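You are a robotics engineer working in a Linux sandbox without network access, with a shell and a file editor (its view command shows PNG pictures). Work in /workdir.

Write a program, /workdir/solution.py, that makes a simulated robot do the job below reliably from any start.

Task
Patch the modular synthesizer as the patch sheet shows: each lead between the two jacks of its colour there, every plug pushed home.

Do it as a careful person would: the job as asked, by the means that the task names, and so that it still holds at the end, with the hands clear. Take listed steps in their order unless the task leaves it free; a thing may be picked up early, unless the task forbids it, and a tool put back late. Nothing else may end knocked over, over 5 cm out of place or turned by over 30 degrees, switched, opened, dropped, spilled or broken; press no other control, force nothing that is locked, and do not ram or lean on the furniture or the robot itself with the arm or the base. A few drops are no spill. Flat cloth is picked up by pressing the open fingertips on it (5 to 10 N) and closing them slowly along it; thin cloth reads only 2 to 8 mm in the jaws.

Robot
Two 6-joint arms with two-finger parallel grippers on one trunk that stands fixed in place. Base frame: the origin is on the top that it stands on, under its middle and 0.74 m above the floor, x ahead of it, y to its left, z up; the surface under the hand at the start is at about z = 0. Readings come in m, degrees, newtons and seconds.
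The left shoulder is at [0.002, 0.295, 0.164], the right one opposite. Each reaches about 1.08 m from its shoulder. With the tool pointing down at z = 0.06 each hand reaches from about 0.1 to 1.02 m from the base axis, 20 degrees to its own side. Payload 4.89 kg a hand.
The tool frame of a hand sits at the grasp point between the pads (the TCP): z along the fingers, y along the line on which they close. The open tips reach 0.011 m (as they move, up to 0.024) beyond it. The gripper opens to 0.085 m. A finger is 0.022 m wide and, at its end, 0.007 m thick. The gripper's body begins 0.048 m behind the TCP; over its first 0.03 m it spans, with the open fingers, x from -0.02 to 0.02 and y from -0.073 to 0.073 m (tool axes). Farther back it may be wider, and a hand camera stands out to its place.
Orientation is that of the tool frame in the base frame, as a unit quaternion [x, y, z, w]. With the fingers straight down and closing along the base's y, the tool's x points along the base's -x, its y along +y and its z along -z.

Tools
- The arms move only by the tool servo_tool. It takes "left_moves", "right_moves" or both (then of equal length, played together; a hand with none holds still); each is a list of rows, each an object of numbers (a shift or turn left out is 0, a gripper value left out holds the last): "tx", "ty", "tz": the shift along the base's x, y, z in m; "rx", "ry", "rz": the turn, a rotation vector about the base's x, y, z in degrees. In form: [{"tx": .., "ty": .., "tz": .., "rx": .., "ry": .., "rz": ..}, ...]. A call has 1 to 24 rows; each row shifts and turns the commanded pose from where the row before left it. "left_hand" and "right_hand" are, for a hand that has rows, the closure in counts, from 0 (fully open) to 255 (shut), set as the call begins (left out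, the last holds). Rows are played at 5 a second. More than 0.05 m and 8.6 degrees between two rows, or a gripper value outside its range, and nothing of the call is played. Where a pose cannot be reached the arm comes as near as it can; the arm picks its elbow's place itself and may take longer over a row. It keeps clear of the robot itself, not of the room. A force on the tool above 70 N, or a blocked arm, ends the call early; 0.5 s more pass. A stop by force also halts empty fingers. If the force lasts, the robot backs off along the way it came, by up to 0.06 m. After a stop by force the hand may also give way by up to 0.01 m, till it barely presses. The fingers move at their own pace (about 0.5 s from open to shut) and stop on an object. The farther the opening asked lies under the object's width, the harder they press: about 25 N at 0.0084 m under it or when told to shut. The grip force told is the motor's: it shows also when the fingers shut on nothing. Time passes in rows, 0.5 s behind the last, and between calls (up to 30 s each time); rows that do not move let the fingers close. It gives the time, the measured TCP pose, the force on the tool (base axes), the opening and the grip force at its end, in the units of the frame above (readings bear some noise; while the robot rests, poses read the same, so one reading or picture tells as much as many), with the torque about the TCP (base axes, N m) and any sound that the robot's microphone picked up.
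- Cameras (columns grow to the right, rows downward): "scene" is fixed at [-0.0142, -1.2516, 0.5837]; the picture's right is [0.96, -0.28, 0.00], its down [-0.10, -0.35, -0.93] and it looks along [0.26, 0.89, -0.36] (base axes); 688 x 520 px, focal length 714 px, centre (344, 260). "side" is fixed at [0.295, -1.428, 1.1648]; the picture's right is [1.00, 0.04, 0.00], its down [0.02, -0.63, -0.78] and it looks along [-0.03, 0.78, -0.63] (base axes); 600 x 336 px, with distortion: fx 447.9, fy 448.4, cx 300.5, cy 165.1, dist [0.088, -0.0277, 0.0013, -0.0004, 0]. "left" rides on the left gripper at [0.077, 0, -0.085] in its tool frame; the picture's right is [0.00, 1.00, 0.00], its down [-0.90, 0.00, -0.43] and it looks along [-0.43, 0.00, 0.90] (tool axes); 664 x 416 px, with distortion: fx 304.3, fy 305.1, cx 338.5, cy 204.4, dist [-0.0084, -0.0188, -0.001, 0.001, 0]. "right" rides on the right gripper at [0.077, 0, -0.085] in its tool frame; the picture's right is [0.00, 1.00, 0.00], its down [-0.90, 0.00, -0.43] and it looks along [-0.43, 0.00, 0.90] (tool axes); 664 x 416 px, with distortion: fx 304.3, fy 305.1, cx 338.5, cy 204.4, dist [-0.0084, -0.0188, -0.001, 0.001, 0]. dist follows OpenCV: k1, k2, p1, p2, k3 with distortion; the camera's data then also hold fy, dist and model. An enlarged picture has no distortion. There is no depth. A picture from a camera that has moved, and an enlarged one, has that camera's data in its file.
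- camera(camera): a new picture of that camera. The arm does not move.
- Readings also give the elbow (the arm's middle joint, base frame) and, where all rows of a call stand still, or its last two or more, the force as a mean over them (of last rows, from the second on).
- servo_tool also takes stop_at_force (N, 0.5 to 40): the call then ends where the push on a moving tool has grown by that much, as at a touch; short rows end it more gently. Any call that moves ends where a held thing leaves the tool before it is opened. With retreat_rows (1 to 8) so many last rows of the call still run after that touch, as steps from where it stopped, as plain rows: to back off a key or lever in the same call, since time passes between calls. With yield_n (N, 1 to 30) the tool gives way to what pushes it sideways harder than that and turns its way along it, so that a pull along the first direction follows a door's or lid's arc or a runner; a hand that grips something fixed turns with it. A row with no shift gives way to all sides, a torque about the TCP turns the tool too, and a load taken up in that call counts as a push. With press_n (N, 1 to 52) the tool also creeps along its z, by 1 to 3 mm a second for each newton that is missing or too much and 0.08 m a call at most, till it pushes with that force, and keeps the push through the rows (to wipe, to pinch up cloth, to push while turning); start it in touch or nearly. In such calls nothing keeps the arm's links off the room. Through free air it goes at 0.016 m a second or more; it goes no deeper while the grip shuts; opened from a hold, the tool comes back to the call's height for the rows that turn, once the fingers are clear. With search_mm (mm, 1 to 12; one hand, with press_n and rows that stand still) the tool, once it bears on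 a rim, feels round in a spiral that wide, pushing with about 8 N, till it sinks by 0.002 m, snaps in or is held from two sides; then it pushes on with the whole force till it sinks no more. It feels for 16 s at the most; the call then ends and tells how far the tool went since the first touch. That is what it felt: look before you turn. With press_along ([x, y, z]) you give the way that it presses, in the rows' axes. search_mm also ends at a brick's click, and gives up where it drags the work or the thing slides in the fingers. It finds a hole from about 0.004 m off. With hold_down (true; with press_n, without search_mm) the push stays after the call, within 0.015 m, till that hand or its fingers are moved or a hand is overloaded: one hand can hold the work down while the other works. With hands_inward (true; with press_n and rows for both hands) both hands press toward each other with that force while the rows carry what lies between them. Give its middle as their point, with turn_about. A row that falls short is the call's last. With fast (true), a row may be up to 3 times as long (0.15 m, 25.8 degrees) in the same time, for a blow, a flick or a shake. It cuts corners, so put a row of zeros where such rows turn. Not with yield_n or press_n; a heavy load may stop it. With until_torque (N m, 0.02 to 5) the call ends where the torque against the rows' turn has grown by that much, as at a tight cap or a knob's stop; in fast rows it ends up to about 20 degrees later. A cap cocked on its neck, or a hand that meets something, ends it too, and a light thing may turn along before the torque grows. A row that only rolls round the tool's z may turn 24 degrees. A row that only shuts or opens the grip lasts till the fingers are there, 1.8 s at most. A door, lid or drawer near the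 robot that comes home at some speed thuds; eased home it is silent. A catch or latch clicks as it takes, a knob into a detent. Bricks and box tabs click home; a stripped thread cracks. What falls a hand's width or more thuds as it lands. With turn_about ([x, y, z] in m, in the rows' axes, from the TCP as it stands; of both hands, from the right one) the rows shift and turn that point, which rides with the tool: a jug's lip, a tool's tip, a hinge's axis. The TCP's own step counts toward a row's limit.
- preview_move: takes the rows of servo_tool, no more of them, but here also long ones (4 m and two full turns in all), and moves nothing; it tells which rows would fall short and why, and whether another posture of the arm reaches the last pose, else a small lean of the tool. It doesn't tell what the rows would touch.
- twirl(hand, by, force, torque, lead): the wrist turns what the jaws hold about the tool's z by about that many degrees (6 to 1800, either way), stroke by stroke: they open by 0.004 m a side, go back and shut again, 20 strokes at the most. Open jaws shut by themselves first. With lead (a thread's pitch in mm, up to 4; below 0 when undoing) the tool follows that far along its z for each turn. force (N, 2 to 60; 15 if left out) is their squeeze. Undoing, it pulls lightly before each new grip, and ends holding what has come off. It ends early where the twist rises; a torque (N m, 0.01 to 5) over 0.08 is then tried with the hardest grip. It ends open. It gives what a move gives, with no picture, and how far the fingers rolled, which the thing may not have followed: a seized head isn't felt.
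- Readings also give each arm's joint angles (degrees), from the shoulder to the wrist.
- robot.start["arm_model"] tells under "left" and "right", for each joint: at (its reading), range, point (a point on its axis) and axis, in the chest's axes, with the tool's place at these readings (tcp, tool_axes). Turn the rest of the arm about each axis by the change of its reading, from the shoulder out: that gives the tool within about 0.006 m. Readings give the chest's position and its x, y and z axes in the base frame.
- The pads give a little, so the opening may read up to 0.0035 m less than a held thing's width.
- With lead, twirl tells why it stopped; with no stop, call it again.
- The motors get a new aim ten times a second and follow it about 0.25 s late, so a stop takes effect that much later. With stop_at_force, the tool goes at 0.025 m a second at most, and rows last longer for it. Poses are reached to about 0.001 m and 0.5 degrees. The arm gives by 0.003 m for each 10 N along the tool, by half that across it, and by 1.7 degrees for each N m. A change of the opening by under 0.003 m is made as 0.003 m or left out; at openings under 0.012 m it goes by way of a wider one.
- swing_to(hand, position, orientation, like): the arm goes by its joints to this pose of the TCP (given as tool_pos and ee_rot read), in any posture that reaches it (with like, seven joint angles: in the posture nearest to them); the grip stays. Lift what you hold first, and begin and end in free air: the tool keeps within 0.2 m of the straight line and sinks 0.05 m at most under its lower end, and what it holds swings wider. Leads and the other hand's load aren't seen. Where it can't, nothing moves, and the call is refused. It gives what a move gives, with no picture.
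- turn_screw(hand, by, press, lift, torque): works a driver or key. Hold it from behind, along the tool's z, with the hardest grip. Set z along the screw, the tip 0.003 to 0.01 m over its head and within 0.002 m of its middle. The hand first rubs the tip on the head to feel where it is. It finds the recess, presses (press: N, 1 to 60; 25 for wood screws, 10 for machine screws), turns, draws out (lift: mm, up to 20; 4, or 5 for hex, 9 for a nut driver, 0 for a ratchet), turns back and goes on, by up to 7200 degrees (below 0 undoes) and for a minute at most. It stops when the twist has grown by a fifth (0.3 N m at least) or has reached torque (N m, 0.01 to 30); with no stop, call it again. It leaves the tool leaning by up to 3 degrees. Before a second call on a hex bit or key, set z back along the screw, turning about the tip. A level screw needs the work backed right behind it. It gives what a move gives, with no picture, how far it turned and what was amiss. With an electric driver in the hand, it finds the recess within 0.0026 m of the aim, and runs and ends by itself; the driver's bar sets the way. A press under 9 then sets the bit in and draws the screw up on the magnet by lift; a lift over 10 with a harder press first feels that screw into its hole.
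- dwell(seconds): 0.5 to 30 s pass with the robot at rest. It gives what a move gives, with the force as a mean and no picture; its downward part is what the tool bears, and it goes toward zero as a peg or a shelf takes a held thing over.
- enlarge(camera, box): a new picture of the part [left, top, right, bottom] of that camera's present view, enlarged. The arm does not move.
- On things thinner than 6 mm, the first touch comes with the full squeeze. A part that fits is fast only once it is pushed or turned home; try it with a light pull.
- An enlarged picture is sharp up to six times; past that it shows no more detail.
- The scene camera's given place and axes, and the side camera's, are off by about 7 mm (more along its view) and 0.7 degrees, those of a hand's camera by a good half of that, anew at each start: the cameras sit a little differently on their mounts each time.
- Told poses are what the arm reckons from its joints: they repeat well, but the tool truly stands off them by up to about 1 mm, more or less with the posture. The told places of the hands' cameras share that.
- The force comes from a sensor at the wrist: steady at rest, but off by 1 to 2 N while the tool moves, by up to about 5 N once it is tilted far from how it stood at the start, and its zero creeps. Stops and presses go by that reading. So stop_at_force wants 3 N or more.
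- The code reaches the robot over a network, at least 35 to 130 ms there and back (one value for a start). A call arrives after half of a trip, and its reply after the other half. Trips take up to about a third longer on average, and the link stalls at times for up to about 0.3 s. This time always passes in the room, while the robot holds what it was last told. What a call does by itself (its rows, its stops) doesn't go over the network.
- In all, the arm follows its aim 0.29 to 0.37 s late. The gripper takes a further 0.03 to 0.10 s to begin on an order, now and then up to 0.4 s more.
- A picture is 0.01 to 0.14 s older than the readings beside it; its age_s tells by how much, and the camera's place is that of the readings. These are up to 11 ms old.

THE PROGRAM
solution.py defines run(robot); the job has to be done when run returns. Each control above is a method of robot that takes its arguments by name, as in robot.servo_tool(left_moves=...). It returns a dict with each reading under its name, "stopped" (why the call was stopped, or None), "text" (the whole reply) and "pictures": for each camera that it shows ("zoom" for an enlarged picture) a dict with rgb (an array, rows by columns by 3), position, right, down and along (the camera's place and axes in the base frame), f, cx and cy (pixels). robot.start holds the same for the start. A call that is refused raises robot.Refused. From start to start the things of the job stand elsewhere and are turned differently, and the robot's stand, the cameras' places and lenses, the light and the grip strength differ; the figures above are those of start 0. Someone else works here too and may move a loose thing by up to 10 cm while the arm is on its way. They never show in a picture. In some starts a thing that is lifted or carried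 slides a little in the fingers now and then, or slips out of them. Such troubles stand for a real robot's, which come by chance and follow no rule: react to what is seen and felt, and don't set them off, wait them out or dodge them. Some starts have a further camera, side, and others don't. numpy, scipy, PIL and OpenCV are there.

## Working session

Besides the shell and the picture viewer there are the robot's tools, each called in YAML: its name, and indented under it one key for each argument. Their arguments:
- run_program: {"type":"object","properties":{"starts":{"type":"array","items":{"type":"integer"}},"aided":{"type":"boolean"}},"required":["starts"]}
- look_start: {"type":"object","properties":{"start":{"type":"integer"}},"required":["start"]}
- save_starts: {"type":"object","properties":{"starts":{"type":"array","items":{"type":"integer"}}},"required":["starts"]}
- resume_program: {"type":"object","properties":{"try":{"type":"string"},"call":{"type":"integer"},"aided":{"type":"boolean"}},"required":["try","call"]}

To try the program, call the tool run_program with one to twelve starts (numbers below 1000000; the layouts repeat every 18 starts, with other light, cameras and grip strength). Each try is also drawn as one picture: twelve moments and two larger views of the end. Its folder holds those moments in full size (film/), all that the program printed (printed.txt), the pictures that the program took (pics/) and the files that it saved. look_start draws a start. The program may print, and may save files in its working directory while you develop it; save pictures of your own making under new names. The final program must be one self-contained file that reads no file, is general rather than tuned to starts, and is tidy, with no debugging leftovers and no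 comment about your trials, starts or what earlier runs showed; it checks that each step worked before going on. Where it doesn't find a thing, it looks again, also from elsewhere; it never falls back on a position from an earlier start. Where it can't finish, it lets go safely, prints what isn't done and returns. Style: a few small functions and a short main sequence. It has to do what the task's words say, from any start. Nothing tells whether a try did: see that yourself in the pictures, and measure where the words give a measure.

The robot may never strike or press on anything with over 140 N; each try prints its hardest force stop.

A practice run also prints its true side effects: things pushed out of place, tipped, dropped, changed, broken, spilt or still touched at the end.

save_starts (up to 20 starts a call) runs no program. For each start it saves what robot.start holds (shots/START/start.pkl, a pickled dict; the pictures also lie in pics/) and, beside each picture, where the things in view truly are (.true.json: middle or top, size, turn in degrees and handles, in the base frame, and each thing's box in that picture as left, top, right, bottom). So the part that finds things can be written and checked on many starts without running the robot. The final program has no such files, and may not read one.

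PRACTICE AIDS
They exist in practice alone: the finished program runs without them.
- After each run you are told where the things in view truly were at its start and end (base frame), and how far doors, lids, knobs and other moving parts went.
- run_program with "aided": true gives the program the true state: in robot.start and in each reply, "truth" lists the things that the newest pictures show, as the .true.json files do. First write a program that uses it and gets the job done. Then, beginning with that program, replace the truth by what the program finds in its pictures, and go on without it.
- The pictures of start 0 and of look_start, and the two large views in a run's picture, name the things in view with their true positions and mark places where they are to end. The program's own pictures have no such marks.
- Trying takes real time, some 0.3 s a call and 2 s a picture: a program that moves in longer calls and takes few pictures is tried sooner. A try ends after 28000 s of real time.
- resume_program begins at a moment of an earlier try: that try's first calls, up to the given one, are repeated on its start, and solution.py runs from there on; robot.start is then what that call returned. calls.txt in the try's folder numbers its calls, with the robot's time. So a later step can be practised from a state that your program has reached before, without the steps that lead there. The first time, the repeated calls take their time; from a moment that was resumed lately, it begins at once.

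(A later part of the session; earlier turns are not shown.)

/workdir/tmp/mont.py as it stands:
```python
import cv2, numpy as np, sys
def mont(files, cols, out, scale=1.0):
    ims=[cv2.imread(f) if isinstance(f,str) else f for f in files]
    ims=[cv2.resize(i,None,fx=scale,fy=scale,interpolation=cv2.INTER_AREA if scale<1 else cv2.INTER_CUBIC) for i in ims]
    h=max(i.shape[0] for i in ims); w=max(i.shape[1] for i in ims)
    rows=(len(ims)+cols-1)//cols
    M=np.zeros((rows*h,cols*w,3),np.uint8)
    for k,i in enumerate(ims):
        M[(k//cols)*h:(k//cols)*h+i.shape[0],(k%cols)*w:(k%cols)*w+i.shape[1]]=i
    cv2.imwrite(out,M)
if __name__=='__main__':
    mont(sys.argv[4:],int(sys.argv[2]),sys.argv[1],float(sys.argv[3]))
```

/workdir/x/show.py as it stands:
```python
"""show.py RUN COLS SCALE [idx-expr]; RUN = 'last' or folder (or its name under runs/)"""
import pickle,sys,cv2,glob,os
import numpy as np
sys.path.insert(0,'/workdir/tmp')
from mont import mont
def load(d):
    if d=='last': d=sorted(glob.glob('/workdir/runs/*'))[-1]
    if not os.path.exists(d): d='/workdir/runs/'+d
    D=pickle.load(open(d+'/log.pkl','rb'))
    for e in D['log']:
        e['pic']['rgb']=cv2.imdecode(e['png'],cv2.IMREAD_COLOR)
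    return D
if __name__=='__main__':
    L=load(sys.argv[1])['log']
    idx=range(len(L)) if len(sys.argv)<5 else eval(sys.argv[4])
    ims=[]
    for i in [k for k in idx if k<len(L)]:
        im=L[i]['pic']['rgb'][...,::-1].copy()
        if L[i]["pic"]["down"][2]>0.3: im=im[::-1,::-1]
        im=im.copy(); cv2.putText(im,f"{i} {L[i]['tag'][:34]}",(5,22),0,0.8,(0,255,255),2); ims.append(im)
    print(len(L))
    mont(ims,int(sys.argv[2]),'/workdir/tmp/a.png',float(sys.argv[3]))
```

```bash
cd /workdir && cat src/50_survey.py src/60_work.py | tail -n +331; cat src/70_run.py; cat src/dev.py; cat mk.sh; cat x/dig.py
```

```text
def approach(first, jack):
    """Takes one hand over its jack, and the other along to where it can wait."""
    second, place = first.other, first.room.jack(jack)
    for arm in (first, second):
        arm.lift(LOW + 0.03)
    for heading in headings(first, jack, first.held, other=arm_rods(second.side, PARKED, 0.0)):
        for wait, rods in waiting_poses(second, jack):
            paths = {first: [station_pose(first, LOW + 0.04, 0.07), holding(first.held, place + HOVER * UP, heading)],
                     second: [station_pose(second, LOW + 0.04, 0.07), wait]}
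            if both_free(paths) and has_room(first, jack, heading, first.held, other=rods):
                return glide(paths, 0.6)
    raise Trouble(f"the hands have no room at jack {jack}")


def take_aim(arm, jack, heading, colour):
    """Stands the pin on the panel just behind the jack and looks; returns the pose that has it on the hole."""
    place = arm.room.jack(jack)
    behind = holding(arm.held, place - BEHIND * level(heading) + PIN * UP, heading)
    arm.go(shifted(behind, 0.005 * UP), pace=0.3)
    if not arm.creep(shifted(behind, -0.006 * UP), 3):
        return None
    view = arm.view([place + 0.014 * level(heading), place + 0.02 * UP])
    plug = in_room(arm.pose, arm.held)
    slide = slide_of(view, colour, plug) or 0.0
    tip = view.on_level(pin_tip(view, Plug(plug.face + slide * plug.axis, plug.axis)), place[2])
    hole = find_hole(view, place, 0.004)
    return shifted(arm.pose, BEHIND * level(heading) if hole is None else hole - tip)


def sink(arm, top):
    """Pushes the pin down for as long as it goes in; returns how far the tool is below that height."""
    for _ in range(4):
        arm.creep(shifted(arm.pose, (top - 0.011 - arm.pose[0][2]) * UP), 8)
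        depth = top - arm.pose[0][2]
        if not 0.0014 < depth < 0.0075:
            break
    return depth


def feel_in(arm, aim, heading):
    """Tries the pin at the aim and around it; returns whether it went in."""
    for along, across in ((0, 0), (1.3, 0), (-1.3, 0), (0, 1), (0, -1), (2.6, 0), (-2.6, 0)):
        over = shifted(aim, (along * level(heading) + across * level(heading + np.pi / 2) + 2 * UP) / 1000)
        arm.go(shifted(arm.pose, (over[0] - arm.pose[0])[2] * UP), over, pace=0.2)
        if sink(arm, aim[0][2]) > 0.005:
            return True
    return False


def push_home(arm, jack, place, heading):
    """Pushes the plug that stands between the fingers down by its shoulder till it snaps in, and leaves it."""
    home = holding(BY_SHOULDER, place, heading)
    arm.open(0.018)
    for rise in (0.0075, 0.0105):
        over = shifted(home, rise * UP)
        arm.go(shifted(arm.pose, (over[0] - arm.pose[0])[2] * UP), over, pace=0.2)
        arm.open(0.0)
        if 0.004 < arm.opening < 0.0095:
            arm.creep(shifted(home, -0.016 * UP), 26)
        arm.open(0.018)
        if arm.heard("snap"):
            arm.room.home.add(jack)
            break
    arm.leave()


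def plug_in(arm, jack, colour):
    """Sets the held plug into a jack, if need be from more than one side, and pushes it home."""
    place, tried = arm.room.jack(jack), []
    arm.heard("snap")
    for heading in headings(arm, jack, arm.held):
        hover = holding(arm.held, place + HOVER * UP, heading)
        arm.lift(hover[0][2])
        if len(tried) > 1 or any(abs(heading - last) < 0.4 for last in tried) or not arm.can_follow([arm.pose, hover], 0.011):
            continue
        tried.append(heading)
        arm.go(hover)
        if not check_hold(arm, colour):
            break
        aim = take_aim(arm, jack, heading, colour)
        if aim and feel_in(arm, aim, heading):
            arm.room.note(jack, colour)
            aside = level(heading + np.pi / 2)
            return push_home(arm, jack, place + aside * ((in_room(arm.pose, arm.held).face - place) @ aside), heading)
    arm.held = None
    raise Trouble(f"the {colour} plug did not go into jack {jack}")


def reach_plug(arms, jack):
    """Sets the open fingers of a free hand on both sides of a standing plug; returns the arm and its heading."""
    place = arms[0].room.jack(jack)
    for arm in sorted((arm for arm in arms if not arm.holds), key=lambda arm: -arm.side * place[1]):
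        other = arm.other
        other.lift(LOW + 0.03)
        waits = waiting_poses(other, jack) if other.holds else [(None, arm_rods(other.side, PARKED, 0.0))]
        for wait, rods in waits:
            for heading in headings(arm, jack, other=rods) if not wait or other.can_follow([other.pose, wait], 0.012) else ():
                grasp = holding(BY_BARREL, place + 0.003 * UP, heading)
                poses = [shifted(drawn_back(grasp, 0.05), 0.1 * UP), drawn_back(grasp, 0.05), grasp]
                if arm.can_follow(poses, 0.018, but=jack, other=rods):
                    other.go(wait) if wait else other.park()
                    arm.travel(inverse(arm.side, poses[0]), 0.018)
                    arm.go(poses[1], pace=0.3)
                    arm.creep(grasp, 8)
                    return arm, heading
    raise Trouble(f"no hand has room at the plug in jack {jack}")


def unplug(arms, room, jack):
    """Pulls a plug out again, to begin anew with its lead."""
    arm, _ = reach_plug(arms, jack)
    colour = room.plugged[jack]
    arm.grip()
    if not 0.009 < arm.opening < 0.013:
        arm.open(0.018)
        raise Trouble(f"the plug in jack {jack} was not caught")
    arm.creep(shifted(arm.pose, 0.02 * UP), 25)
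    if not arm.holds:
        raise Trouble(f"the plug in jack {jack} did not come out")
    room.note(jack, None)
    arm.held = BY_BARREL
    check_hold(arm, colour)


def push_again(arms, room, jack):
    arm, heading = reach_plug(arms, jack)
    arm.heard("snap")
    push_home(arm, jack, room.jack(jack), heading)


# ---------------------------------------------------------------- the whole job

def panel_views(arms, room):
    """Two pictures of the jacks from each arm, each with the panel as it is seen there."""
    target = room.panel.at((0, -0.022))
    for arm in arms:
        eyes = ((-0.16, -0.16, 0.19), (0, -0.18, 0.2), (-0.07, -0.16, 0.23), (-0.2, -0.09, 0.21), (0.04, -0.12, 0.25),
                (0, -0.1, 0.28))
        views = (arm.look(room.panel.at((u * arm.side, v)) + high * UP, target,
                          outline(room.panel.moved(target), (0.15, 0.04))) for u, v, high in eyes)
        for view in itertools.islice(filter(None, views), 2):
            score, seen = match_panel(view, [room.panel], 0.315, 0.14, 0.001)
            yield view, seen if score > 0.35 else room.panel


def examine(arms, room):
    """Sees which plugs are home, which stand proud, and which are out of their jacks."""
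    views = list(panel_views(arms, room))
    for jack, colour in room.plugged.items():
        slides = [slide_of(view, colour, Plug(seen.at(JACKS[jack]), -UP)) for view, seen in views]
        rises = [-slide for slide in slides if slide is not None and slide < 0.003]
        holes = sum(find_hole(view, seen.at(JACKS[jack]), 0.0015) is not None for view, seen in views)
        if holes > len(rises):
            room.note(jack, None)
        elif rises:
            (room.home.add if min(rises) < 0.0022 else room.home.discard)(jack)


def turns(arms, jacks):
    """Each arm with its jack, in the order of work: the front row first."""
    return sorted(zip(arms, jacks), key=lambda pair: pair[1])


def next_step(arms, room, colour, jacks):
    """Does what brings a lead one step nearer to being patched, whatever its state."""
    standing = [jack for jack in jacks if jack in room.plugged]
    ready = [arm for arm in arms if arm.held]
    if len(standing) == 2:
        for jack in set(jacks) - room.home:
            push_again(arms, room, jack)
    elif standing and ready:
        plug_in(ready[0], sum(jacks) - standing[0], colour)
    elif standing:
        unplug(arms, room, standing[0])
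    elif len(ready) == 2:
        approach(*turns(arms, jacks)[0])
        plug_in(*turns(arms, jacks)[0], colour)
    elif any(arm.holds for arm in arms):
        hand_over(arms, colour)
    else:
        pick_up(arms, room, colour)
    doubt = all(jack in room.plugged for jack in jacks) and not room.home.issuperset(jacks)
    if not any(arm.holds for arm in arms) and (any([arm.heard("pop") for arm in arms]) or doubt or ALWAYS):
        examine(arms, room)


def lay_down(arm):
    """Lowers the held lead onto the desk at the arm's own side, and lets go of it."""
    arm.lift(HIGH + 0.01)
    for x, y, degrees in itertools.product((0.2, 0.3, 0.14), (0.26, 0.33), (90, 45, 135)):
        place = np.array([x, arm.room.panel.middle[1] + y * arm.side, 0.0])
        above, low = (holding(BY_BARREL, place + by, outward(arm, degrees)) for by in (0.4 * UP, 0.022 * UP + 0.1 * X))
        if arm.can_follow([above, low, drawn_back(low, 0.06)], 0.024):
            arm.travel(inverse(arm.side, above))
            arm.go(shifted(low, 0.02 * UP))
            arm.creep(low, 5)
            return arm.open(0.024)
    raise Trouble("there is no free place on the desk")


def attempt(step, *arguments):
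    """Does a step; returns whether it worked, and tells what went wrong if not."""
    try:
        step(*arguments)
    except Trouble as trouble:
        print(f"Trouble: {trouble}.")
        return False
    return True


def clear_hands(arms, room, jacks):
    """Lets go of a lead safely and parks the arms."""
    for arm in sorted(arms, key=lambda arm: arm.holds):
        if arm.holds and not arm.other.holds and not any(jack in room.plugged for jack in jacks):
            attempt(lay_down, arm)
        if arm.holds:
            attempt(arm.open, 0.024)
        attempt(arm.leave)


def patch_lead(arms, room, colour, jacks):
    """Works at one lead until it is patched or too much has gone wrong."""
    troubles = 0
    for _ in range(20):
        if room.home.issuperset(jacks) or troubles > 3:
            break
        if not attempt(next_step, arms, room, colour, jacks):
            troubles += 1
            for arm in arms:
                if not arm.holds:
                    attempt(arm.leave)
    clear_hands(arms, room, jacks)


def good_order(arms, room, patch):
    """The leads in an order that leaves the hands room at every jack, from right to left if that will do."""
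    colours = sorted(patch, key=lambda colour: -JACKS[patch[colour][0], 0])
    before = room.plugged

    @functools.lru_cache(maxsize=None)
    def order_after(done):
        if len(done) == len(colours):
            return []
        for colour in (colour for colour in colours if colour not in done):
            room.plugged, fits = {jack: other for other in done for jack in patch[other]}, True
            for arm, jack in turns(arms, patch[colour]):
                fits = fits and can_serve(arm, jack)
                room.plugged[jack] = colour
            rest = order_after(done | {colour}) if fits else None
            if rest is not None:
                return [colour] + rest
        return None

    order = order_after(frozenset()) or colours
    room.plugged = before
    return order


def run(robot):
    arms, room = wake(robot)
    try:
        patch = survey(arms, room)
    except Trouble as trouble:
        return print(f"Nothing is patched: {trouble}.")
    left = good_order(arms, room, patch)
    for _ in range(3):
        for colour in left:
            patch_lead(arms, room, colour, patch[colour])
        attempt(examine, arms, room)
        left = [colour for colour in good_order(arms, room, patch) if not room.home.issuperset(patch[colour])]
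        if not left:
            break
    clear_hands(arms, room, [])
    print(f"Not patched: {', '.join(left)}." if left else "All leads are patched.")


# ================= dev only
import pickle, time, inspect
np.set_printoptions(precision=4, suppress=True, linewidth=200)
LOG = []
STATE = {}
LAST = {}
ALWAYS = True
class Spy:
    def __init__(self, robot):
        self._r = robot; self.n = 0; self.Refused = robot.Refused; self.start = robot.start; LAST['robot'] = self
    def __getattr__(self, name):
        f = getattr(self._r, name)
        def call(**kw):
            self.n += 1
            r = f(**kw)
            LAST['truth'] = r.get('truth'); LAST['n'] = self.n; LAST['t'] = r.get('time_s', LAST.get('t'))
            extra = [l for l in r['text'].splitlines() if l.startswith('heard') or 'went since' in l]
            where = '/'.join([f.function for f in inspect.stack(0)[2:9] if f.function not in ('wrapped', 'glide', 'go', 'creep', '<lambda>')][:3])
            if r.get('stopped') and 'stop_at_force' not in kw or extra and extra != ['heard: snap']: say('  EVENT', where, (r.get('stopped') or '')[:150], extra)
            elif extra: say('  snap', where)
            elif name == 'servo_tool' and 'stop_at_force' not in kw and max(length(r[s + '_ft_force']) for s in ('left', 'right')) > 7 and 'push_home' not in where: say('  force', where, r['left_ft_force'], r['right_ft_force'])
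            return r
        return call
TRACE = open('trace.txt', 'w')
def say(*a):
    line = ' '.join([f"[{LAST.get('n')} t{LAST.get('t')} p{len(LOG)}]", *map(str, a)]).replace('np.float64', '').replace('np.int64', '').replace('array', '')
    TRACE.write(line + '\n'); TRACE.flush()
def snap(tag, cams=('scene',), half=0.25):
    robot, room = LAST['robot'], LAST.get('room')
    if room is None or room.panel is None: return
    for cam in cams:
        if cam not in robot.start['pictures']: continue
        v = View(robot.start['pictures'][cam], np.zeros(6), np.zeros(2)); c = room.panel.at((0.0, -0.05)) + 0.14 * UP
        px = v.project(c); r = half * v.scale(c); h, w = v.rgb.shape[:2]
        box = [int(x) for x in (max(px[0] - r * 1.3, 0), max(px[1] - r, 0), min(px[0] + r * 1.3, w), min(px[1] + r, h))]
        z = robot.enlarge(camera=cam, box=box)['pictures']['zoom']
        LOG.append(dict(tag=tag, cam=cam, pic={k: x for k, x in z.items() if k != 'rgb'}, png=cv2.imencode('.jpg', cv2.resize(z['rgb'], (664, 416)))[1], truth=LAST.get('truth')))
def _wrap():
    plain = Arm.view
    def view(self, around=None):
        v = plain(self, around); LAST['room'] = self.room
        tag = '/'.join([f.function for f in inspect.stack(0)[1:6] if f.function not in ('look', 'wrapped', '<lambda>', '<genexpr>')][:2])
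        ok, jpg = cv2.imencode('.jpg', v.rgb, [cv2.IMWRITE_JPEG_QUALITY, 97, cv2.IMWRITE_JPEG_SAMPLING_FACTOR, cv2.IMWRITE_JPEG_SAMPLING_FACTOR_444])
        LOG.append(dict(tag=tag, cam=self.name, pic={k: x for k, x in v.picture.items() if k != 'rgb'}, png=jpg, mount=self.mount.copy(), white=self.white.copy(),
                        tool=self.pose, opening=self.opening, held=self.held and tuple(self.held), plugged=dict(self.room.plugged), truth=LAST.get('truth'), n=LAST.get('n'), t=LAST.get('t')))
        v.index = len(LOG) - 1
        return v
    Arm.view = view
    fp = find_plugs
    def find(views, colour, places, directions, *a, **k):
        r = fp(views, colour, places, directions, *a, **k)
        masks = [v.mask(colour, places.mean(0)) for v in views]
        sc = [float(likeness(views, masks, p.face[None], p.axis[None])[0]) for p in r]
        STATE.setdefault('finds', []).append(dict(views=[v.index for v in views], colour=colour, low=places.min(0), high=places.max(0), places=places if len(places) < 2000 else None, directions=directions, a=a, k=k, plugs=[tuple(p) for p in r], caller=inspect.stack(0)[1].function))
        out = []
        for p, s in zip(r, sc):
            tr = [t['centre'] for t in (LOG[views[-1].index]['truth'] or []) if t['name'] == colour + ' plug']
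            c = p.face - 0.0105 * p.axis
            err = min((np.array(t) - c for t in tr), key=length) * 1000 if tr else None
            out.append(f"{s:.2f} {p.face} {np.round(p.axis, 2)}" + (f" err {np.round(err, 1)}" if tr else ''))
        say(' find', inspect.stack(0)[1].function, colour, out)
        return r
    globals()['find_plugs'] = find
    def trace(name, after=None):
        f = globals().get(name)
        if f is None: return
        def wrapped(*a, **k):
            try:
                r = f(*a, **k)
            except Trouble as e:
                if not hasattr(e, 'told'):
                    e.told = True; say(name, 'TROUBLE', e); snap('trouble', ('scene', 'side'))
                raise
            if after is not False: say(name, *(after(r, *a) if after else ()))
            return r
        globals()[name] = wrapped
    def hold(r, arm, c, *a):
        h = arm.held
        tr = [np.array(t['centre']) for t in (LOG[-1]['truth'] or []) if t['name'] == c + ' plug']
        tr = [np.round((in_hand(arm.pose, Plug(t, UP)).face - (h or BY_BARREL).face + 0.0105 * SLANT) @ frame(SLANT, Y) * 1000, 1) for t in tr if length(t - arm.pose[0]) < 0.06]
        return arm.name, r, round(arm.opening, 4), h and (np.round((h.face - BY_BARREL.face) @ SLANT * 1000, 1)), 'true-held(n,y,a)', tr
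    trace('check_hold', hold)
    trace('plan_pick', lambda r, arms, plugs: (r and (r[0].name, r[1].face, np.round(r[2][-1][1].T @ r[1].axis, 2), r[3], 'chir', np.sign(r[0].side * sum(cross(r[1].axis, p.face - r[1].face)[2] for p in plugs))),))
    for name in ('pick_up', 'approach', 'pass_on', 'unplug', 'push_again', 'lay_down', 'plug_in'): trace(name)
    trace('attempt', False); trace('next_step', False); trace('still_there', lambda r, *a: (r,))
    trace('catch', lambda r, arm, c, p, d: (arm.name, c, d, 'ok' if r else 'MISS'))
    trace('feel_in', lambda r, arm, aim, h: (arm.name, round(np.degrees(h) * arm.side), 'ok' if r else 'MISS'))
    trace('find_hole', False)
    trace('pin_tip', lambda r, v, p: (np.round((r - p.face - PIN * p.axis) * 1000, 1),))
    fh = find_hole
    def hole(v, p, reach):
        r = fh(v, p, reach)
        if reach > 0.003: say('find_hole', 'MISS' if r is None else np.round((r - p) * 1000, 1))
        return r
    globals()['find_hole'] = hole
    trace('take_aim', lambda r, arm, jack, h, c: (jack, 'MISS' if r is None else np.round(np.array([level(h), level(h + np.pi / 2), UP]) @ (in_room(r, arm.held).face - arm.room.jack(jack) - PIN * UP) * 1000, 1),))
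    trace('sink', lambda r, *a: (round(r * 1000, 1),))
    trace('push_home', lambda r, arm, jack, *a: (jack, 'ok' if jack in arm.room.home else 'MISS'))
    trace('survey', lambda r, arms, room: (r, room.panel.middle, room.sheet.middle)); trace('good_order', lambda r, *a: (r,))
    pv = panel_views
    def views(arms, room):
        LAST['views'] = list(pv(arms, room)); return LAST['views']
    globals()['panel_views'] = views
    ex = examine
    def exam(arms, room):
        before, home = dict(room.plugged), set(room.home)
        ex(arms, room)
        f = lambda s: '-' if s is None else f"{-s * 1000:.1f}"
        say('examine', 'same' if (before, home) == (room.plugged, room.home) else f'CHANGED {set(before) - set(room.plugged)} {home ^ room.home}',
            *[f"{j}:" + ','.join(f(slide_of(v, c, Plug(s.at(JACKS[j]), -UP))) + ('o' if fh(v, s.at(JACKS[j]), 0.0015) is not None else '') for v, s in LAST['views']) for j, c in before.items()])
    globals()['examine'] = exam
    cr = Arm.creep
    def creep(self, pose, force):
        r = cr(self, pose, force)
        if inspect.stack(0)[1].function in ('push_home', 'pick_up', 'unplug', 'reach_plug'): say(' creep', self.name, r, 'rest mm', np.round((self.pose[0] - pose[0]) * 1000, 1), 'F', self.force, 'w', self.opening)
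        return r
    Arm.creep = creep
    main = run
    def whole(robot):
        t = time.process_time()
        try: main(Spy(robot))
        finally: dump(LAST.get('room')); print('cpu', round(time.process_time() - t))
    globals()['run'] = whole
_wrap()
def plane_dict(p):
    return None if p is None else (p.middle, p.right, p.up)
def dump(room=None):
    if room is not None: STATE.update(panel=plane_dict(room.panel), sheet=plane_dict(room.sheet))
    pickle.dump(dict(log=LOG, **STATE), open('log.pkl', 'wb'))
#!/bin/bash
# usage: mk.sh [extra files]; builds solution.py from src parts + dev + extras
cd /workdir
cat src/[0-9]*.py > tmp/lib_now.py
cat src/[0-9]*.py "$@" > solution.py
import sys,re,glob,collections
for d in sorted(sum((glob.glob('/workdir/runs/'+p) for p in sys.argv[1:]),[]),key=lambda d:int(d.split('start')[-1])):
    T=open(d+'/trace.txt').read().splitlines()
    out=[]
    for l in T:
        m=re.match(r'\[(\d+) t([\d.]+) p(\d+)\] +(.*)',l)
        if not m: continue
        n,t,p,s=m.groups(); w=s.split()
        if w[0]=='plan_pick' and w[1]!='None': out.append('|pick'+('+' if '(1.0)' in s[-8:] else '-'))
        elif w[0]=='catch': out.append(f"{w[2][0]}{w[1][0].upper()}{w[3]}"+('' if w[4]=='ok' else f'!p{p}'))
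        elif w[0]=='feel_in' and w[3]=='MISS': out.append(f'feel{w[2]}!p{p}')
        elif w[0]=='find_hole' and w[1]=='MISS': out.append(f'nohole p{p}')
        elif w[0]=='take_aim' and 'MISS' in s: out.append(f'noaim p{p}')
        elif w[0]=='push_home' and w[1]!='TROUBLE': out.append(f'[{w[1].strip("()")}]'+('' if w[2]=='ok' else '!'))
        elif w[0]=='EVENT': out.append('EV('+w[1]+' '+re.sub(r'stopped in row \d+|the commanded.*?(\[|$)','',' '.join(w[2:]))[:50]+f' p{p})')
        elif 'TROUBLE' in s: out.append('T('+' '.join(w[2:])[-22:]+f' p{p})')
        elif w[0]=='examine' and w[1]!='same': out.append('EX('+s[16:s.index(':')-2]+f'p{p})')
        elif w[0] in('unplug','lay_down','push_again'): out.append(w[0])
        elif w[0]=='force': out.append(f'F({w[1]} p{p})')
    o=[]
    for x in out:
        if not o or re.sub(r'p\d+','',x)!=re.sub(r'p\d+','',o[-1]): o.append(x)
    print(d.split('/')[-1],' '.join(o)[:1500],'\n')
```

```bash
cd /workdir && ls runs | tail -20; nproc; python x/dig.py '023_*' | cut -c1-900; cat x/pics.py
```

```text
020_start14
020_start2
020_start5
020_start9
021_start10
022_start5
023_start0
023_start1
023_start10
023_start12
023_start14
023_start2
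023_start3
023_start4
023_start5
023_start6
023_start7
023_start8
024_start3
025_start3
2
023_start0 |pick- oR50 oL50 [6] [19]! [19] push_again |pick- pL50 pR50 [7] [15] |pick- gL50 gR50 [4] feel105!p89 nohole p91 feel195!p91 T(id not go into jack 18 p91) EV(unplug/next_step/attempt ['heard: pop'] p93) unplug gR50 [4] F(feel_in/plug_in/next_step p104) feel105!p104 nohole p106 feel195!p106 T(id not go into jack 18 p106) EV(unplug/next_step/attempt ['heard: pop'] p108) unplug gR50 [4] feel105!p119 nohole p121 feel195!p121 T(id not go into jack 18 p121) EV(unplug/next_step/attempt ['heard: pop'] p123) unplug gR50 [4] F(feel_in/plug_in/next_step p134) feel105!p134 [18] |pick+ bL50 bR50!p153 bR95 [2] feel105!p163 nohole p165 [14] |pick+ yR50!p177 yR95 yL50 [1] [16] EX(set() {(7)}p196) |pick+ rL50 rR50!p210 rR95 [0] [12] EX(set() {(7)}p224) 

023_start1 |pick- oR50 oL50 [6] [19] |pick- pL50 pR50 [7] [15] |pick- gL50 gR50 [4] F(feel_in/plug_in/next_step p85) feel105!p85 [18] |pick+ bL50 bR50!p104 bR95 [2] [14] |pick- yL50 yR50 [1] nohole p137 [16] |pick+ rR50 rL50 [0] [12] 

023_start2 F(travel/look/calibrate p12) |pick- oR50 oL50 [6] [19] |pick- pL50 pR50 [7] [15]! EX(set() {(15)}p66) |pick- gL50 gR50 [4] F(feel_in/plug_in/next_step p85) feel105!p85 nohole p87 feel180!p87 T(id not go into jack 18 p87) EV(unplug/next_step/attempt ['heard: pop'] p89) unplug gR50!p95 gR10 [4] [18]! [18] push_again |pick- bL50 bR50 [2] nohole p132 feel105!p132 noaim p133 T(id not go into jack 14 p133) EV(unplug/next_step/attempt ['heard: pop'] p135) unplug bR50 [2] nohole p146 [14]! EX(set() {(14)}p150) |pick- yL50!p156 yL95!p158 yL10!p160 T(ug was not caught well p160) yL10!p164 T(ug was not caught well p174) yL120!p182 T(ug is not seen hanging p190) lay_down |pick- rR50 rL50 [0] nohole p211 [12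] EX(set() {(14)}p215) [14]! push_again [14] push_again |pick- yL50 yR50 nohole p251 feel180!p251 T(did not go into jack 1 p251) T( arms have no free way p253) lay_down |pick- T(ug was 

023_start3 |pick- oR50 oL50!p33 oL95 [6] nohole p43 [19]! push_again [19]! push_again [19]! push_again [19] push_again |pick- pL50 pR50 [7]! [15] [7] push_again |pick- gL50 gR50 feel135!p107 nohole p109 [4] feel180!p111 nohole p113 feel90!p113 T(id not go into jack 18 p113) unplug EV(pass_on/hand_over/next_step ['heard: pop, pop'] p115) EV(pass_on/hand_over/next_step  (right hand): the held thing left the tool; 'hear p115) T( now the measured one) p115) T(ug is not seen hanging p125) lay_down |pick+ bL50 bR50!p150 bR95 [2] [14] EX({(15), (7)} {(7), (15)}p164) |pick+ yL50 yR50!p177 yR95 [1] [16] |pick- rR50 rL50 [0] [12] |pick- pR50!p236 pR95 pL50 [7] feel105!p251 nohole p253 [15]! EX(set() {(15)}p257) |pick- EV(lift/hand_over/next_step ['heard: pop, thud, thud'] p261) gL50!p266 gL95 gR50 [4] feel105!p281 [18] 

023_start4 |pick- oR50 oL50 [6] [19] |pick- pL50 pR50 [7] [15] |pick- gL50 gR50 [4] feel105!p85 feel180!p87 T(id not go into jack 18 p87) EV(unplug/next_step/attempt ['heard: pop'] p89) unplug gR50 [4] [18]! [18] push_again |pick- bL50 bR50 [2] nohole p127 [14] |pick- yL50 yR50 [1] nohole p150 [16] |pick- rR50 rL50 [0] nohole p173 [12] EX(set() {(16)}p177) EV(leave/push_home/push_again ['heard: pop'] p181) [16]! push_again EX({(16)} set()p185) EV(unplug/next_step/attempt ['heard: pop'] p185) unplug yR50!p194 yR30!p202 yR70!p211 T(ug was not caught well p211) yR50!p221 yR30!p229 yR50!p237 T(ug was not caught well p237) yR50!p247 yR30!p255 yR50!p263 T(ug was not caught well p263) yR50!p273 yR30!p281 yR50!p289 T(ug was not caught well p289) lay_down |pick- yR50 yL50 [1] feel135!p323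 [16]! [16] push_again 

023_start5 |pick- oR50 oL50 [6] [19] |pick- pL50 pR50 [7] nohole p62 [15]! EX(set() {(15)}p66) |pick+ gL50 gR50!p79 gR95 [4] nohole p89 [18] |pick+ bL50 bR50!p106 bR95 [2] nohole p116 feel105!p116 nohole p118 [14] |pick+ yL50 yR50!p135 yR95 [1] [16] |pick- rR50 rL50 [0] nohole p168 feel135!p168 nohole p170 feel165!p170 T(id not go into jack 12 p170) EV(unplug/next_step/attempt ['heard: pop'] p172) unplug T( arms have no free way p173) EV(leave/attempt/clear_hands ['heard: thud'] p179) lay_down T( arm finds no free way p186) 

023_start6 |pick- oR50 oL50 [6] [19] |pick- pL50 pR50 [7] [15] |pick- gL50 gR50 [4] feel105!p85 feel180!p87 T(id not go into jack 18 p87) EV(unplug/next_step/attempt ['heard: pop'] p89) unplug gR50 [4] feel105!p100 feel180!p102 T(id not go into jack 18 p102) EV(unplug/next_step/attempt ['heard: pop'] p104) unplug gR50!p110 gR95!p114 gR10 [4] nohole p124 feel180!p124 nohole p126 [18] |pick+ bL50 bR50!p143 bR95 [2] nohole p153 [14] EX(set() {(15)}p157) |pick- yL50 yR50 [1] nohole p176 [16] EX(set() {(15), (16)}p180) [16]! push_again EX(set() {(15)}p184) [16]! push_again [16]! push_again [16]! push_again EV(open/push_home/push_again ['heard: pop'] p196) [16]! push_again [16]! push_again [16]! push_again [16]! push_again [16]! push_again [16]! push_again [16]! push_again [16]! push_again [16]! push_again [16]! push_again [16]! push_again |pick- rR50 rL50 [0] nohole p259 [12] [15]! push_again

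023_start7 |pick- oR50 oL50 [6] [19] |pick- pL50 pR50 [7] [15] |pick- gL50 gR50 [4] feel105!p85 [18] |pick- bL50 bR50 feel135!p108 [2] feel105!p112 nohole p114 [14] |pick- yL50 yR50 [1] nohole p137 feel135!p137 [16] |pick- T( arm finds no free way p146) |pick+ rL50 rR50!p161 rR95 [0] [12] EX(set() {(16)}p179) [16]! push_again EX(set() {(16)}p183) 

023_start8 |pick- oR50 oL50 [6] [19] |pick- pL50 pR50 [7] [15] |pick- gL50 gR50 [4] feel105!p85 nohole p87 feel195!p87 T(id not go into jack 18 p87) EV(unplug/next_step/attempt ['heard: pop'] p89) unplug gR50!p95 gR10 [4] feel105!p105 nohole p107 [18]! [18] push_again |pick- bL50 bR50 [2] [14] |pick- yL50 yR50 [1] [16] EX(set() {(14)}p161) |pick- rR50 rL50 [0] nohole p180 [12] EX(set() {(14)}p184) 

023_start10 |pick- oR50 oL50 [6] [19] |pick- pL50 pR50 nohole p59 feel150!p59 [7]! nohole p63 [15] [7]! push_again [7]! push_again [7]! push_again [7]! push_again [7]! push_again [7]! push_again [7]! push_again [7]! push_again [7]! push_again [7]! push_again [7]! push_again [7]! push_again [7]! push_again [7]! push_again [7]! push_again |pick+ gL50 gR50 [4] feel105!p146 [18] |pick- bL50 bR50 [2] nohole p171 feel105!p171 nohole p173 [14] |pick- yL50 yR50 [1] nohole p196 [16] |pick- rR50 rL50 [0] nohole p219 [12] EX(set() {(15)}p223) EX(set() {(7)}p227) [15]! push_again EX(set() {(7), (15)}p231) [7] push_again EX(set() {(14)}p235) [14]! push_again EX(set() {(14)}p243) 

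023_start12 |pick- oR50 oL50 [6] [19] |pick- pL50 pR50 [7] [15] |pick+ gL50 gR50!p79 gR95 [4] feel105!p89 nohole p91 [18] |pick- bL50 bR50 [2] feel105!p114 nohole p116 [14] |pick- yL50!p126 yL95!p128 yL10!p130 T(ug was not caught well p130) yL50!p134 yL95!p136 yL10!p138 T(ug was not caught well p138) yL50!p142 yL95!p144 yL10!p146 T(ug was not caught well p146) yL50!p150 yL95!p152 yL10!p154 T(ug was not caught well p154) lay_down |pick- rR50 rL50 [0] [12]! [12] push_again |pick+ yL50 yR50!p208 yR95 [1] [16] 

023_start14 |pick- oR50 oL50 [6] [19] |pick- pL50 pR50 [7] nohole p65 [15] |pick- gL50 gR50 [4] [18] |pick- bL50 bR50 [2] [14] |pick+ yR50 yL50!p128 yL95 [1] nohole p138 [16] |pick+ rR50 rL50 [0] [12] 

"""pics.py COLS SCALE RUN:i,j,... RUN:i ... (negative indices allowed; f3 = film frame, F = last film frame)"""
import sys,glob; sys.path[:0]=['/workdir/tmp','/workdir/x']
import cv2
from show import load
from mont import mont
ims=[]
for spec in sys.argv[3:]:
    run,idx=spec.split(':'); L=None
    for i in idx.split(','):
        if i[0]=='f':
            im=cv2.imread(sorted(glob.glob(f'/workdir/runs/{run}/film/*'))[int(i[1:])]); im=cv2.resize(im[40:471],(664,416)); tag=i
        else:
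            L=L or load(run)['log']; e=L[int(i)]; im=e['pic']['rgb'][...,::-1]
            if e['pic']['down'][2]>0.3: im=im[::-1,::-1]
            tag=f"{int(i)%len(L)} {e['tag'][:22]}"
        im=im.copy(); cv2.putText(im,f"{run[-8:].split('t')[-1]}: {tag}",(5,22),0,0.8,(0,255,255),2); ims.append(im)
mont(ims,int(sys.argv[1]),'/workdir/tmp/a.png',float(sys.argv[2]))
```

```bash
cd /workdir && grep -n "p1[2-5][0-9]\]" runs/023_start12/trace.txt | cut -c1-260 | head -70
```

```text
201:[552 t1101.5 p120] examine same 6:0.5,0.8,0.4,0.1 19:2.3,1.9,1.7,- 7:-,-0.1,-0.8,-1.6 15:0.1,-,-,0.0 4:-0.6,-,-,10.0 18:-,1.6,4.3,0.2 2:-1.1,-0.1,0.2,0.4 14:-0.1,0.6,1.0,0.6
202:[556 t1113.2 p120]  find rough_places yellow ['1.00 [ 0.1748 -0.3244  0.0055] [-0.04  1.   -0.07] err [-0.2  0.8 -0.2]', '1.00 [ 0.2135 -0.3228  0.0055] [-0.06  0.99 -0.12] err [ 0.8  1.2 -0.7]']
203:[563 t1129.0 p123]  find lying_plugs yellow ['1.00 [ 0.1737 -0.3253  0.0061] [-0.03  0.99 -0.14] err [ 1.   1.7 -1.6]', '0.99 [ 0.2129 -0.3233  0.006 ] [-0.03  0.99 -0.15] err [ 1.8  1.7 -1.6]']
204:[563 t1129.0 p123] plan_pick ('right', ([ 0.2129, -0.3233,  0.006 ]), ([ 0.87,  0.  , -0.5 ]), 0.024, 'chir', (-1.0))
205:[568 t1142.0 p124]  find still_there yellow ['0.62 [ 0.2148 -0.3246  0.0052] [-0.03  0.96  0.29] err [-0.1  2.6  3.9]']
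206:[568 t1142.0 p124] still_there True
207:[570 t1146.7 p124]  creep right False rest mm [-0.5 -0.1  0.6] F [ 1.4 -1.   1.9] w 0.0229
208:[571 t1148.0 p124] pick_up
209:[581 t1182.8 p126]  find hanging_plug yellow ['0.95 [ 0.2162 -0.0213  0.1557] [ 0.07 -0.01 -1.  ] err [-0.5 -0.8  0.8]']
210:[581 t1182.8 p126] catch left yellow 50 MISS
211:[585 t1188.4 p128]  find hanging_plug yellow ['0.97 [ 0.2156 -0.0217  0.1554] [ 0.06 -0.02 -1.  ] err [ 0.  -0.5  1.1]']
212:[585 t1188.4 p128] catch left yellow 95 MISS
213:[589 t1194.0 p130]  find hanging_plug yellow ['0.96 [ 0.2162 -0.021   0.1552] [ 0.07  0.   -1.  ] err [-0.4  0.1  1.3]']
214:[589 t1194.0 p130] catch left yellow 10 MISS
215:[589 t1194.0 p130] next_step TROUBLE the hanging yellow plug was not caught well
216:[601 t1221.7 p134]  find hanging_plug yellow ['0.96 [ 0.2169 -0.0197  0.1555] [ 0.07 -0.   -1.  ] err [-1.2 -1.3  1. ]']
217:[601 t1221.7 p134] catch left yellow 50 MISS
218:[605 t1227.3 p136]  find hanging_plug yellow ['0.98 [ 0.2162 -0.0208  0.1551] [ 0.05 -0.03 -1.  ] err [-0.6 -0.6  1.4]']
219:[605 t1227.3 p136] catch left yellow 95 MISS
220:[609 t1232.9 p138]  find hanging_plug yellow ['0.97 [ 0.2161 -0.0206  0.1549] [ 0.07  0.   -1.  ] err [-0.3 -0.3  1.6]']
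221:[609 t1232.9 p138] catch left yellow 10 MISS
222:[609 t1232.9 p138] next_step TROUBLE the hanging yellow plug was not caught well
223:[621 t1261.0 p142]  find hanging_plug yellow ['0.96 [ 0.2164 -0.0199  0.1549] [ 0.07  0.01 -1.  ] err [-0.7 -0.   1.6]']
224:[621 t1261.0 p142] catch left yellow 50 MISS
225:[625 t1266.6 p144]  find hanging_plug yellow ['0.94 [ 0.2163 -0.0201  0.1546] [ 0.04 -0.02 -1.  ] err [-0.8 -0.2  2. ]']
226:[625 t1266.6 p144] catch left yellow 95 MISS
227:[629 t1272.1 p146]  find hanging_plug yellow ['0.97 [ 0.2163 -0.0202  0.1547] [ 0.03 -0.05 -1.  ] err [-0.9 -0.3  1.8]']
228:[629 t1272.1 p146] catch left yellow 10 MISS
229:[629 t1272.1 p146] next_step TROUBLE the hanging yellow plug was not caught well
230:[641 t1299.8 p150]  find hanging_plug yellow ['0.98 [ 0.2167 -0.0194  0.1543] [ 0.06  0.01 -1.  ] err [-0.1 -0.5  1.2]']
231:[641 t1299.8 p150] catch left yellow 50 MISS
232:[645 t1305.4 p152]  find hanging_plug yellow ['0.95 [ 0.2168 -0.0196  0.1546] [ 0.04 -0.03 -1.  ] err [-0.4 -0.7  0.9]']
233:[645 t1305.4 p152] catch left yellow 95 MISS
234:[649 t1311.0 p154]  find hanging_plug yellow ['0.96 [ 0.216  -0.0201  0.154 ] [ 0.03 -0.04 -1.  ] err [ 0.4 -0.3  1.5]']
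235:[649 t1311.0 p154] catch left yellow 10 MISS
236:[649 t1311.0 p154] next_step TROUBLE the hanging yellow plug was not caught well
237:[660 t1343.7 p156] lay_down
238:[664 t1358.3 p156]  find rough_places red []
239:[664 t1358.3 p156]  find rough_places red []
240:[664 t1358.3 p156]  find rough_places red ['1.00 [0.177  0.0165 0.0055] [ 0.28 -0.96  0.04] err [-0.1  0.4  0.9]', '1.00 [0.2151 0.0275 0.0055] [ 0.28 -0.96  0.08] err [-0.1  0.5  1.3]']
241:[670 t1368.7 p159]  find lying_plugs red ['1.00 [0.1765 0.0165 0.0057] [ 0.28 -0.96 -0.05] err [ 0.5  0.4 -0.3]', '1.00 [0.2144 0.0277 0.0058] [ 0.28 -0.96 -0.02] err [ 0.5  0.3 -0. ]']
242:[670 t1368.7 p159] plan_pick ('left', ([0.2144, 0.0277, 0.0058]), ([ 1.,  0., -0.]), 0.024, 'chir', (-1.0))
```

```bash
cd /workdir && for d in runs/023_start*; do echo -n "$d: "; grep "find hanging_plug" $d/trace.txt | python -c "
import sys,re,collections
D=collections.OrderedDict()
for l in sys.stdin:
    m=re.search(r'hanging_plug (\w+) \[.[\d.]+ \[ *([-\d.]+) +([-\d.]+) +([-\d.]+)',l)
    if m: D.setdefault(m[1],[]).append(round(float(m[4])*1000))
print({k[0]:(min(v),max(v)) for k,v in D.items()})"; done; python x/pics.py 2 0.8 023_start12:124,125 023_start4:190,193
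```

```text
runs/023_start0: {'o': (182, 211), 'p': (188, 214), 'g': (182, 252), 'b': (179, 224), 'y': (187, 226), 'r': (179, 223)}
runs/023_start1: {'o': (179, 207), 'p': (194, 218), 'g': (187, 218), 'b': (184, 228), 'y': (206, 226), 'r': (183, 223)}
runs/023_start10: {'o': (182, 210), 'p': (193, 219), 'g': (179, 224), 'b': (182, 212), 'y': (193, 217), 'r': (178, 208)}
runs/023_start12: {'o': (191, 215), 'p': (199, 222), 'g': (165, 218), 'b': (193, 218), 'y': (154, 229), 'r': (182, 209)}
runs/023_start14: {'o': (166, 206), 'p': (185, 216), 'g': (186, 211), 'b': (187, 215), 'y': (168, 222), 'r': (175, 220)}
runs/023_start2: {'o': (175, 209), 'p': (189, 215), 'g': (184, 242), 'b': (189, 254), 'y': (139, 230), 'r': (181, 209)}
runs/023_start3: {'o': (179, 209), 'p': (192, 259), 'g': (178, 211), 'b': (177, 224), 'y': (188, 228), 'r': (182, 210)}
runs/023_start4: {'o': (177, 208), 'p': (192, 217), 'g': (184, 244), 'b': (188, 214), 'y': (187, 278), 'r': (182, 212)}
runs/023_start5: {'o': (182, 212), 'p': (186, 214), 'g': (166, 217), 'b': (190, 228), 'y': (173, 224), 'r': (172, 207)}
runs/023_start6: {'o': (190, 214), 'p': (187, 217), 'g': (182, 252), 'b': (181, 226), 'y': (192, 219), 'r': (184, 210)}
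runs/023_start7: {'o': (190, 217), 'p': (191, 217), 'g': (183, 211), 'b': (205, 222), 'y': (167, 209), 'r': (181, 220)}
runs/023_start8: {'o': (176, 209), 'p': (188, 216), 'g': (182, 242), 'b': (185, 212), 'y': (174, 211), 'r': (178, 209)}
```

View /workdir/tmp/a.png

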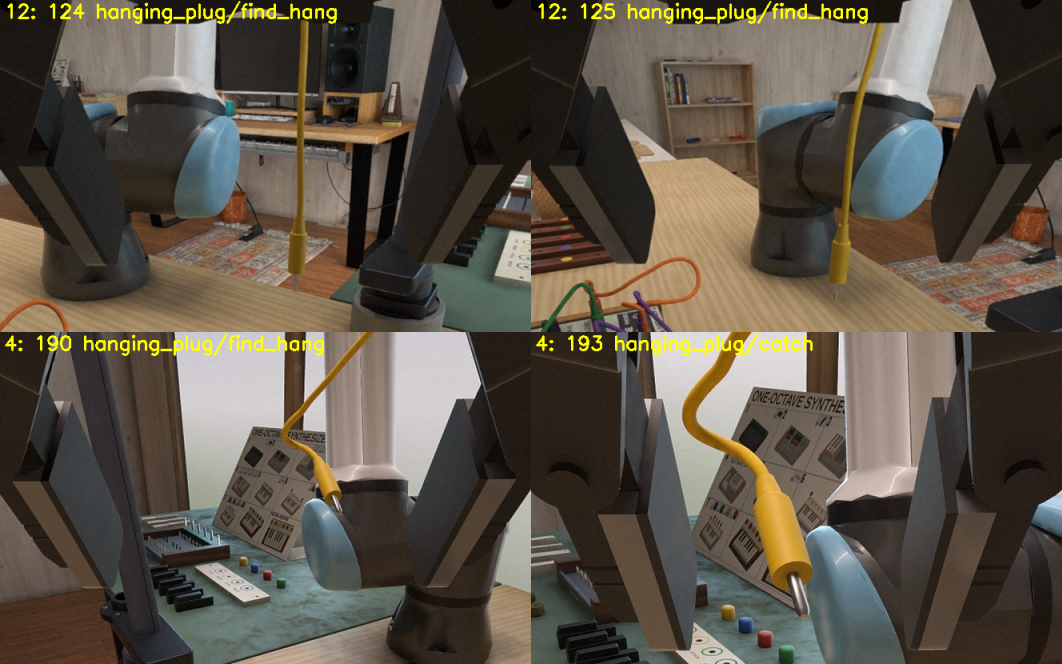

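```bash
cd /workdir && grep -n "p\(18[5-9]\|19[0-9]\|20[0-9]\|21[0-3]\)\]" runs/023_start4/trace.txt | cut -c1-240 | head -50; python x/pics.py 2 0.8 023_start4:211,212,201,210
```

```text
315:[904 t1804.7 p185] examine CHANGED {(16)} set() 6:-,-0.3,-0.3,1.4 19:1.5,1.5,-0.7,1.9 7:0.2,-0.4,-1.3,0.1 15:2.1,-,-1.4,- 4:6.4,-1.3,-0.6,-0.4 18:-,0.3,-0.6,1.1 2:-0.9,-0.8,0.3,0.2 14:0.1,-0.3,-,0.4 1:-0.8,0.0,0.2,0.6 16:-,-,-o,- 0:-1.0
316:[909 t1824.6 p185]  creep left False rest mm [0.8 0.5 0.5] F [ 1.2  0.5 -0.2] w 0.018
317:[911 t1829.8 p185]   EVENT unplug/next_step/attempt  ['heard: pop']
318:[911 t1829.8 p185]  creep left False rest mm [-0.8 -0.4  0.1] F [ 1.4  1.  -1. ] w 0.0107
319:[912 t1829.8 p186] check_hold left True 0.0107 4.8 true-held(n,y,a) [([ 0.8,  0.6, -1.3])]
320:[912 t1829.8 p186] unplug
321:[921 t1856.5 p188]  find hanging_plug yellow []
322:[925 t1861.7 p190]  find hanging_plug yellow []
323:[929 t1867.0 p192]  find hanging_plug yellow ['0.95 [0.2259 0.0744 0.2752] [ 0.81 -0.18 -0.55] err [-0.4 -1.2  2. ]']
324:[934 t1873.3 p194]  find hanging_plug yellow ['0.98 [0.2265 0.0743 0.2755] [ 0.83 -0.21 -0.52] err [-0.9 -1.5  2.1]']
325:[934 t1873.3 p194] catch right yellow 50 MISS
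326:[939 t1879.3 p196]  find hanging_plug yellow []
327:[943 t1884.5 p198]  find hanging_plug yellow []
328:[947 t1889.6 p200]  find hanging_plug yellow ['0.97 [0.2273 0.0734 0.2753] [ 0.82 -0.21 -0.53] err [-1.7 -0.6  2.1]']
329:[952 t1894.7 p202]  find hanging_plug yellow ['1.00 [0.2263 0.0745 0.2752] [ 0.8  -0.17 -0.57] err [-0.9 -1.3  1.8]', '1.00 [0.2264 0.0744 0.2752] [ 0.81 -0.17 -0.57] err [-0.9 -1.2  1.8]', '0.75 [0.2228 0.0789 0.272 ] [ 0.46  0.25 -0.8
330:[952 t1894.7 p202] catch right yellow 30 MISS
331:[957 t1901.0 p204]  find hanging_plug yellow []
332:[961 t1906.2 p206]  find hanging_plug yellow []
333:[965 t1911.4 p208]  find hanging_plug yellow ['0.96 [0.2263 0.0744 0.2752] [ 0.82 -0.18 -0.55] err [-0.7 -1.3  2. ]']
334:[970 t1918.1 p210]  find hanging_plug yellow ['0.95 [0.2268 0.074  0.2757] [ 0.83 -0.22 -0.52] err [-1.2 -1.3  1.9]']
335:[975 t1929.7 p211] check_hold right False 0.0107 None true-held(n,y,a) [([-3.6,  0.1, -4.8])]
336:[977 t1933.2 p211] catch right yellow 70 MISS
337:[977 t1933.2 p211] next_step TROUBLE the hanging yellow plug was not caught well
```

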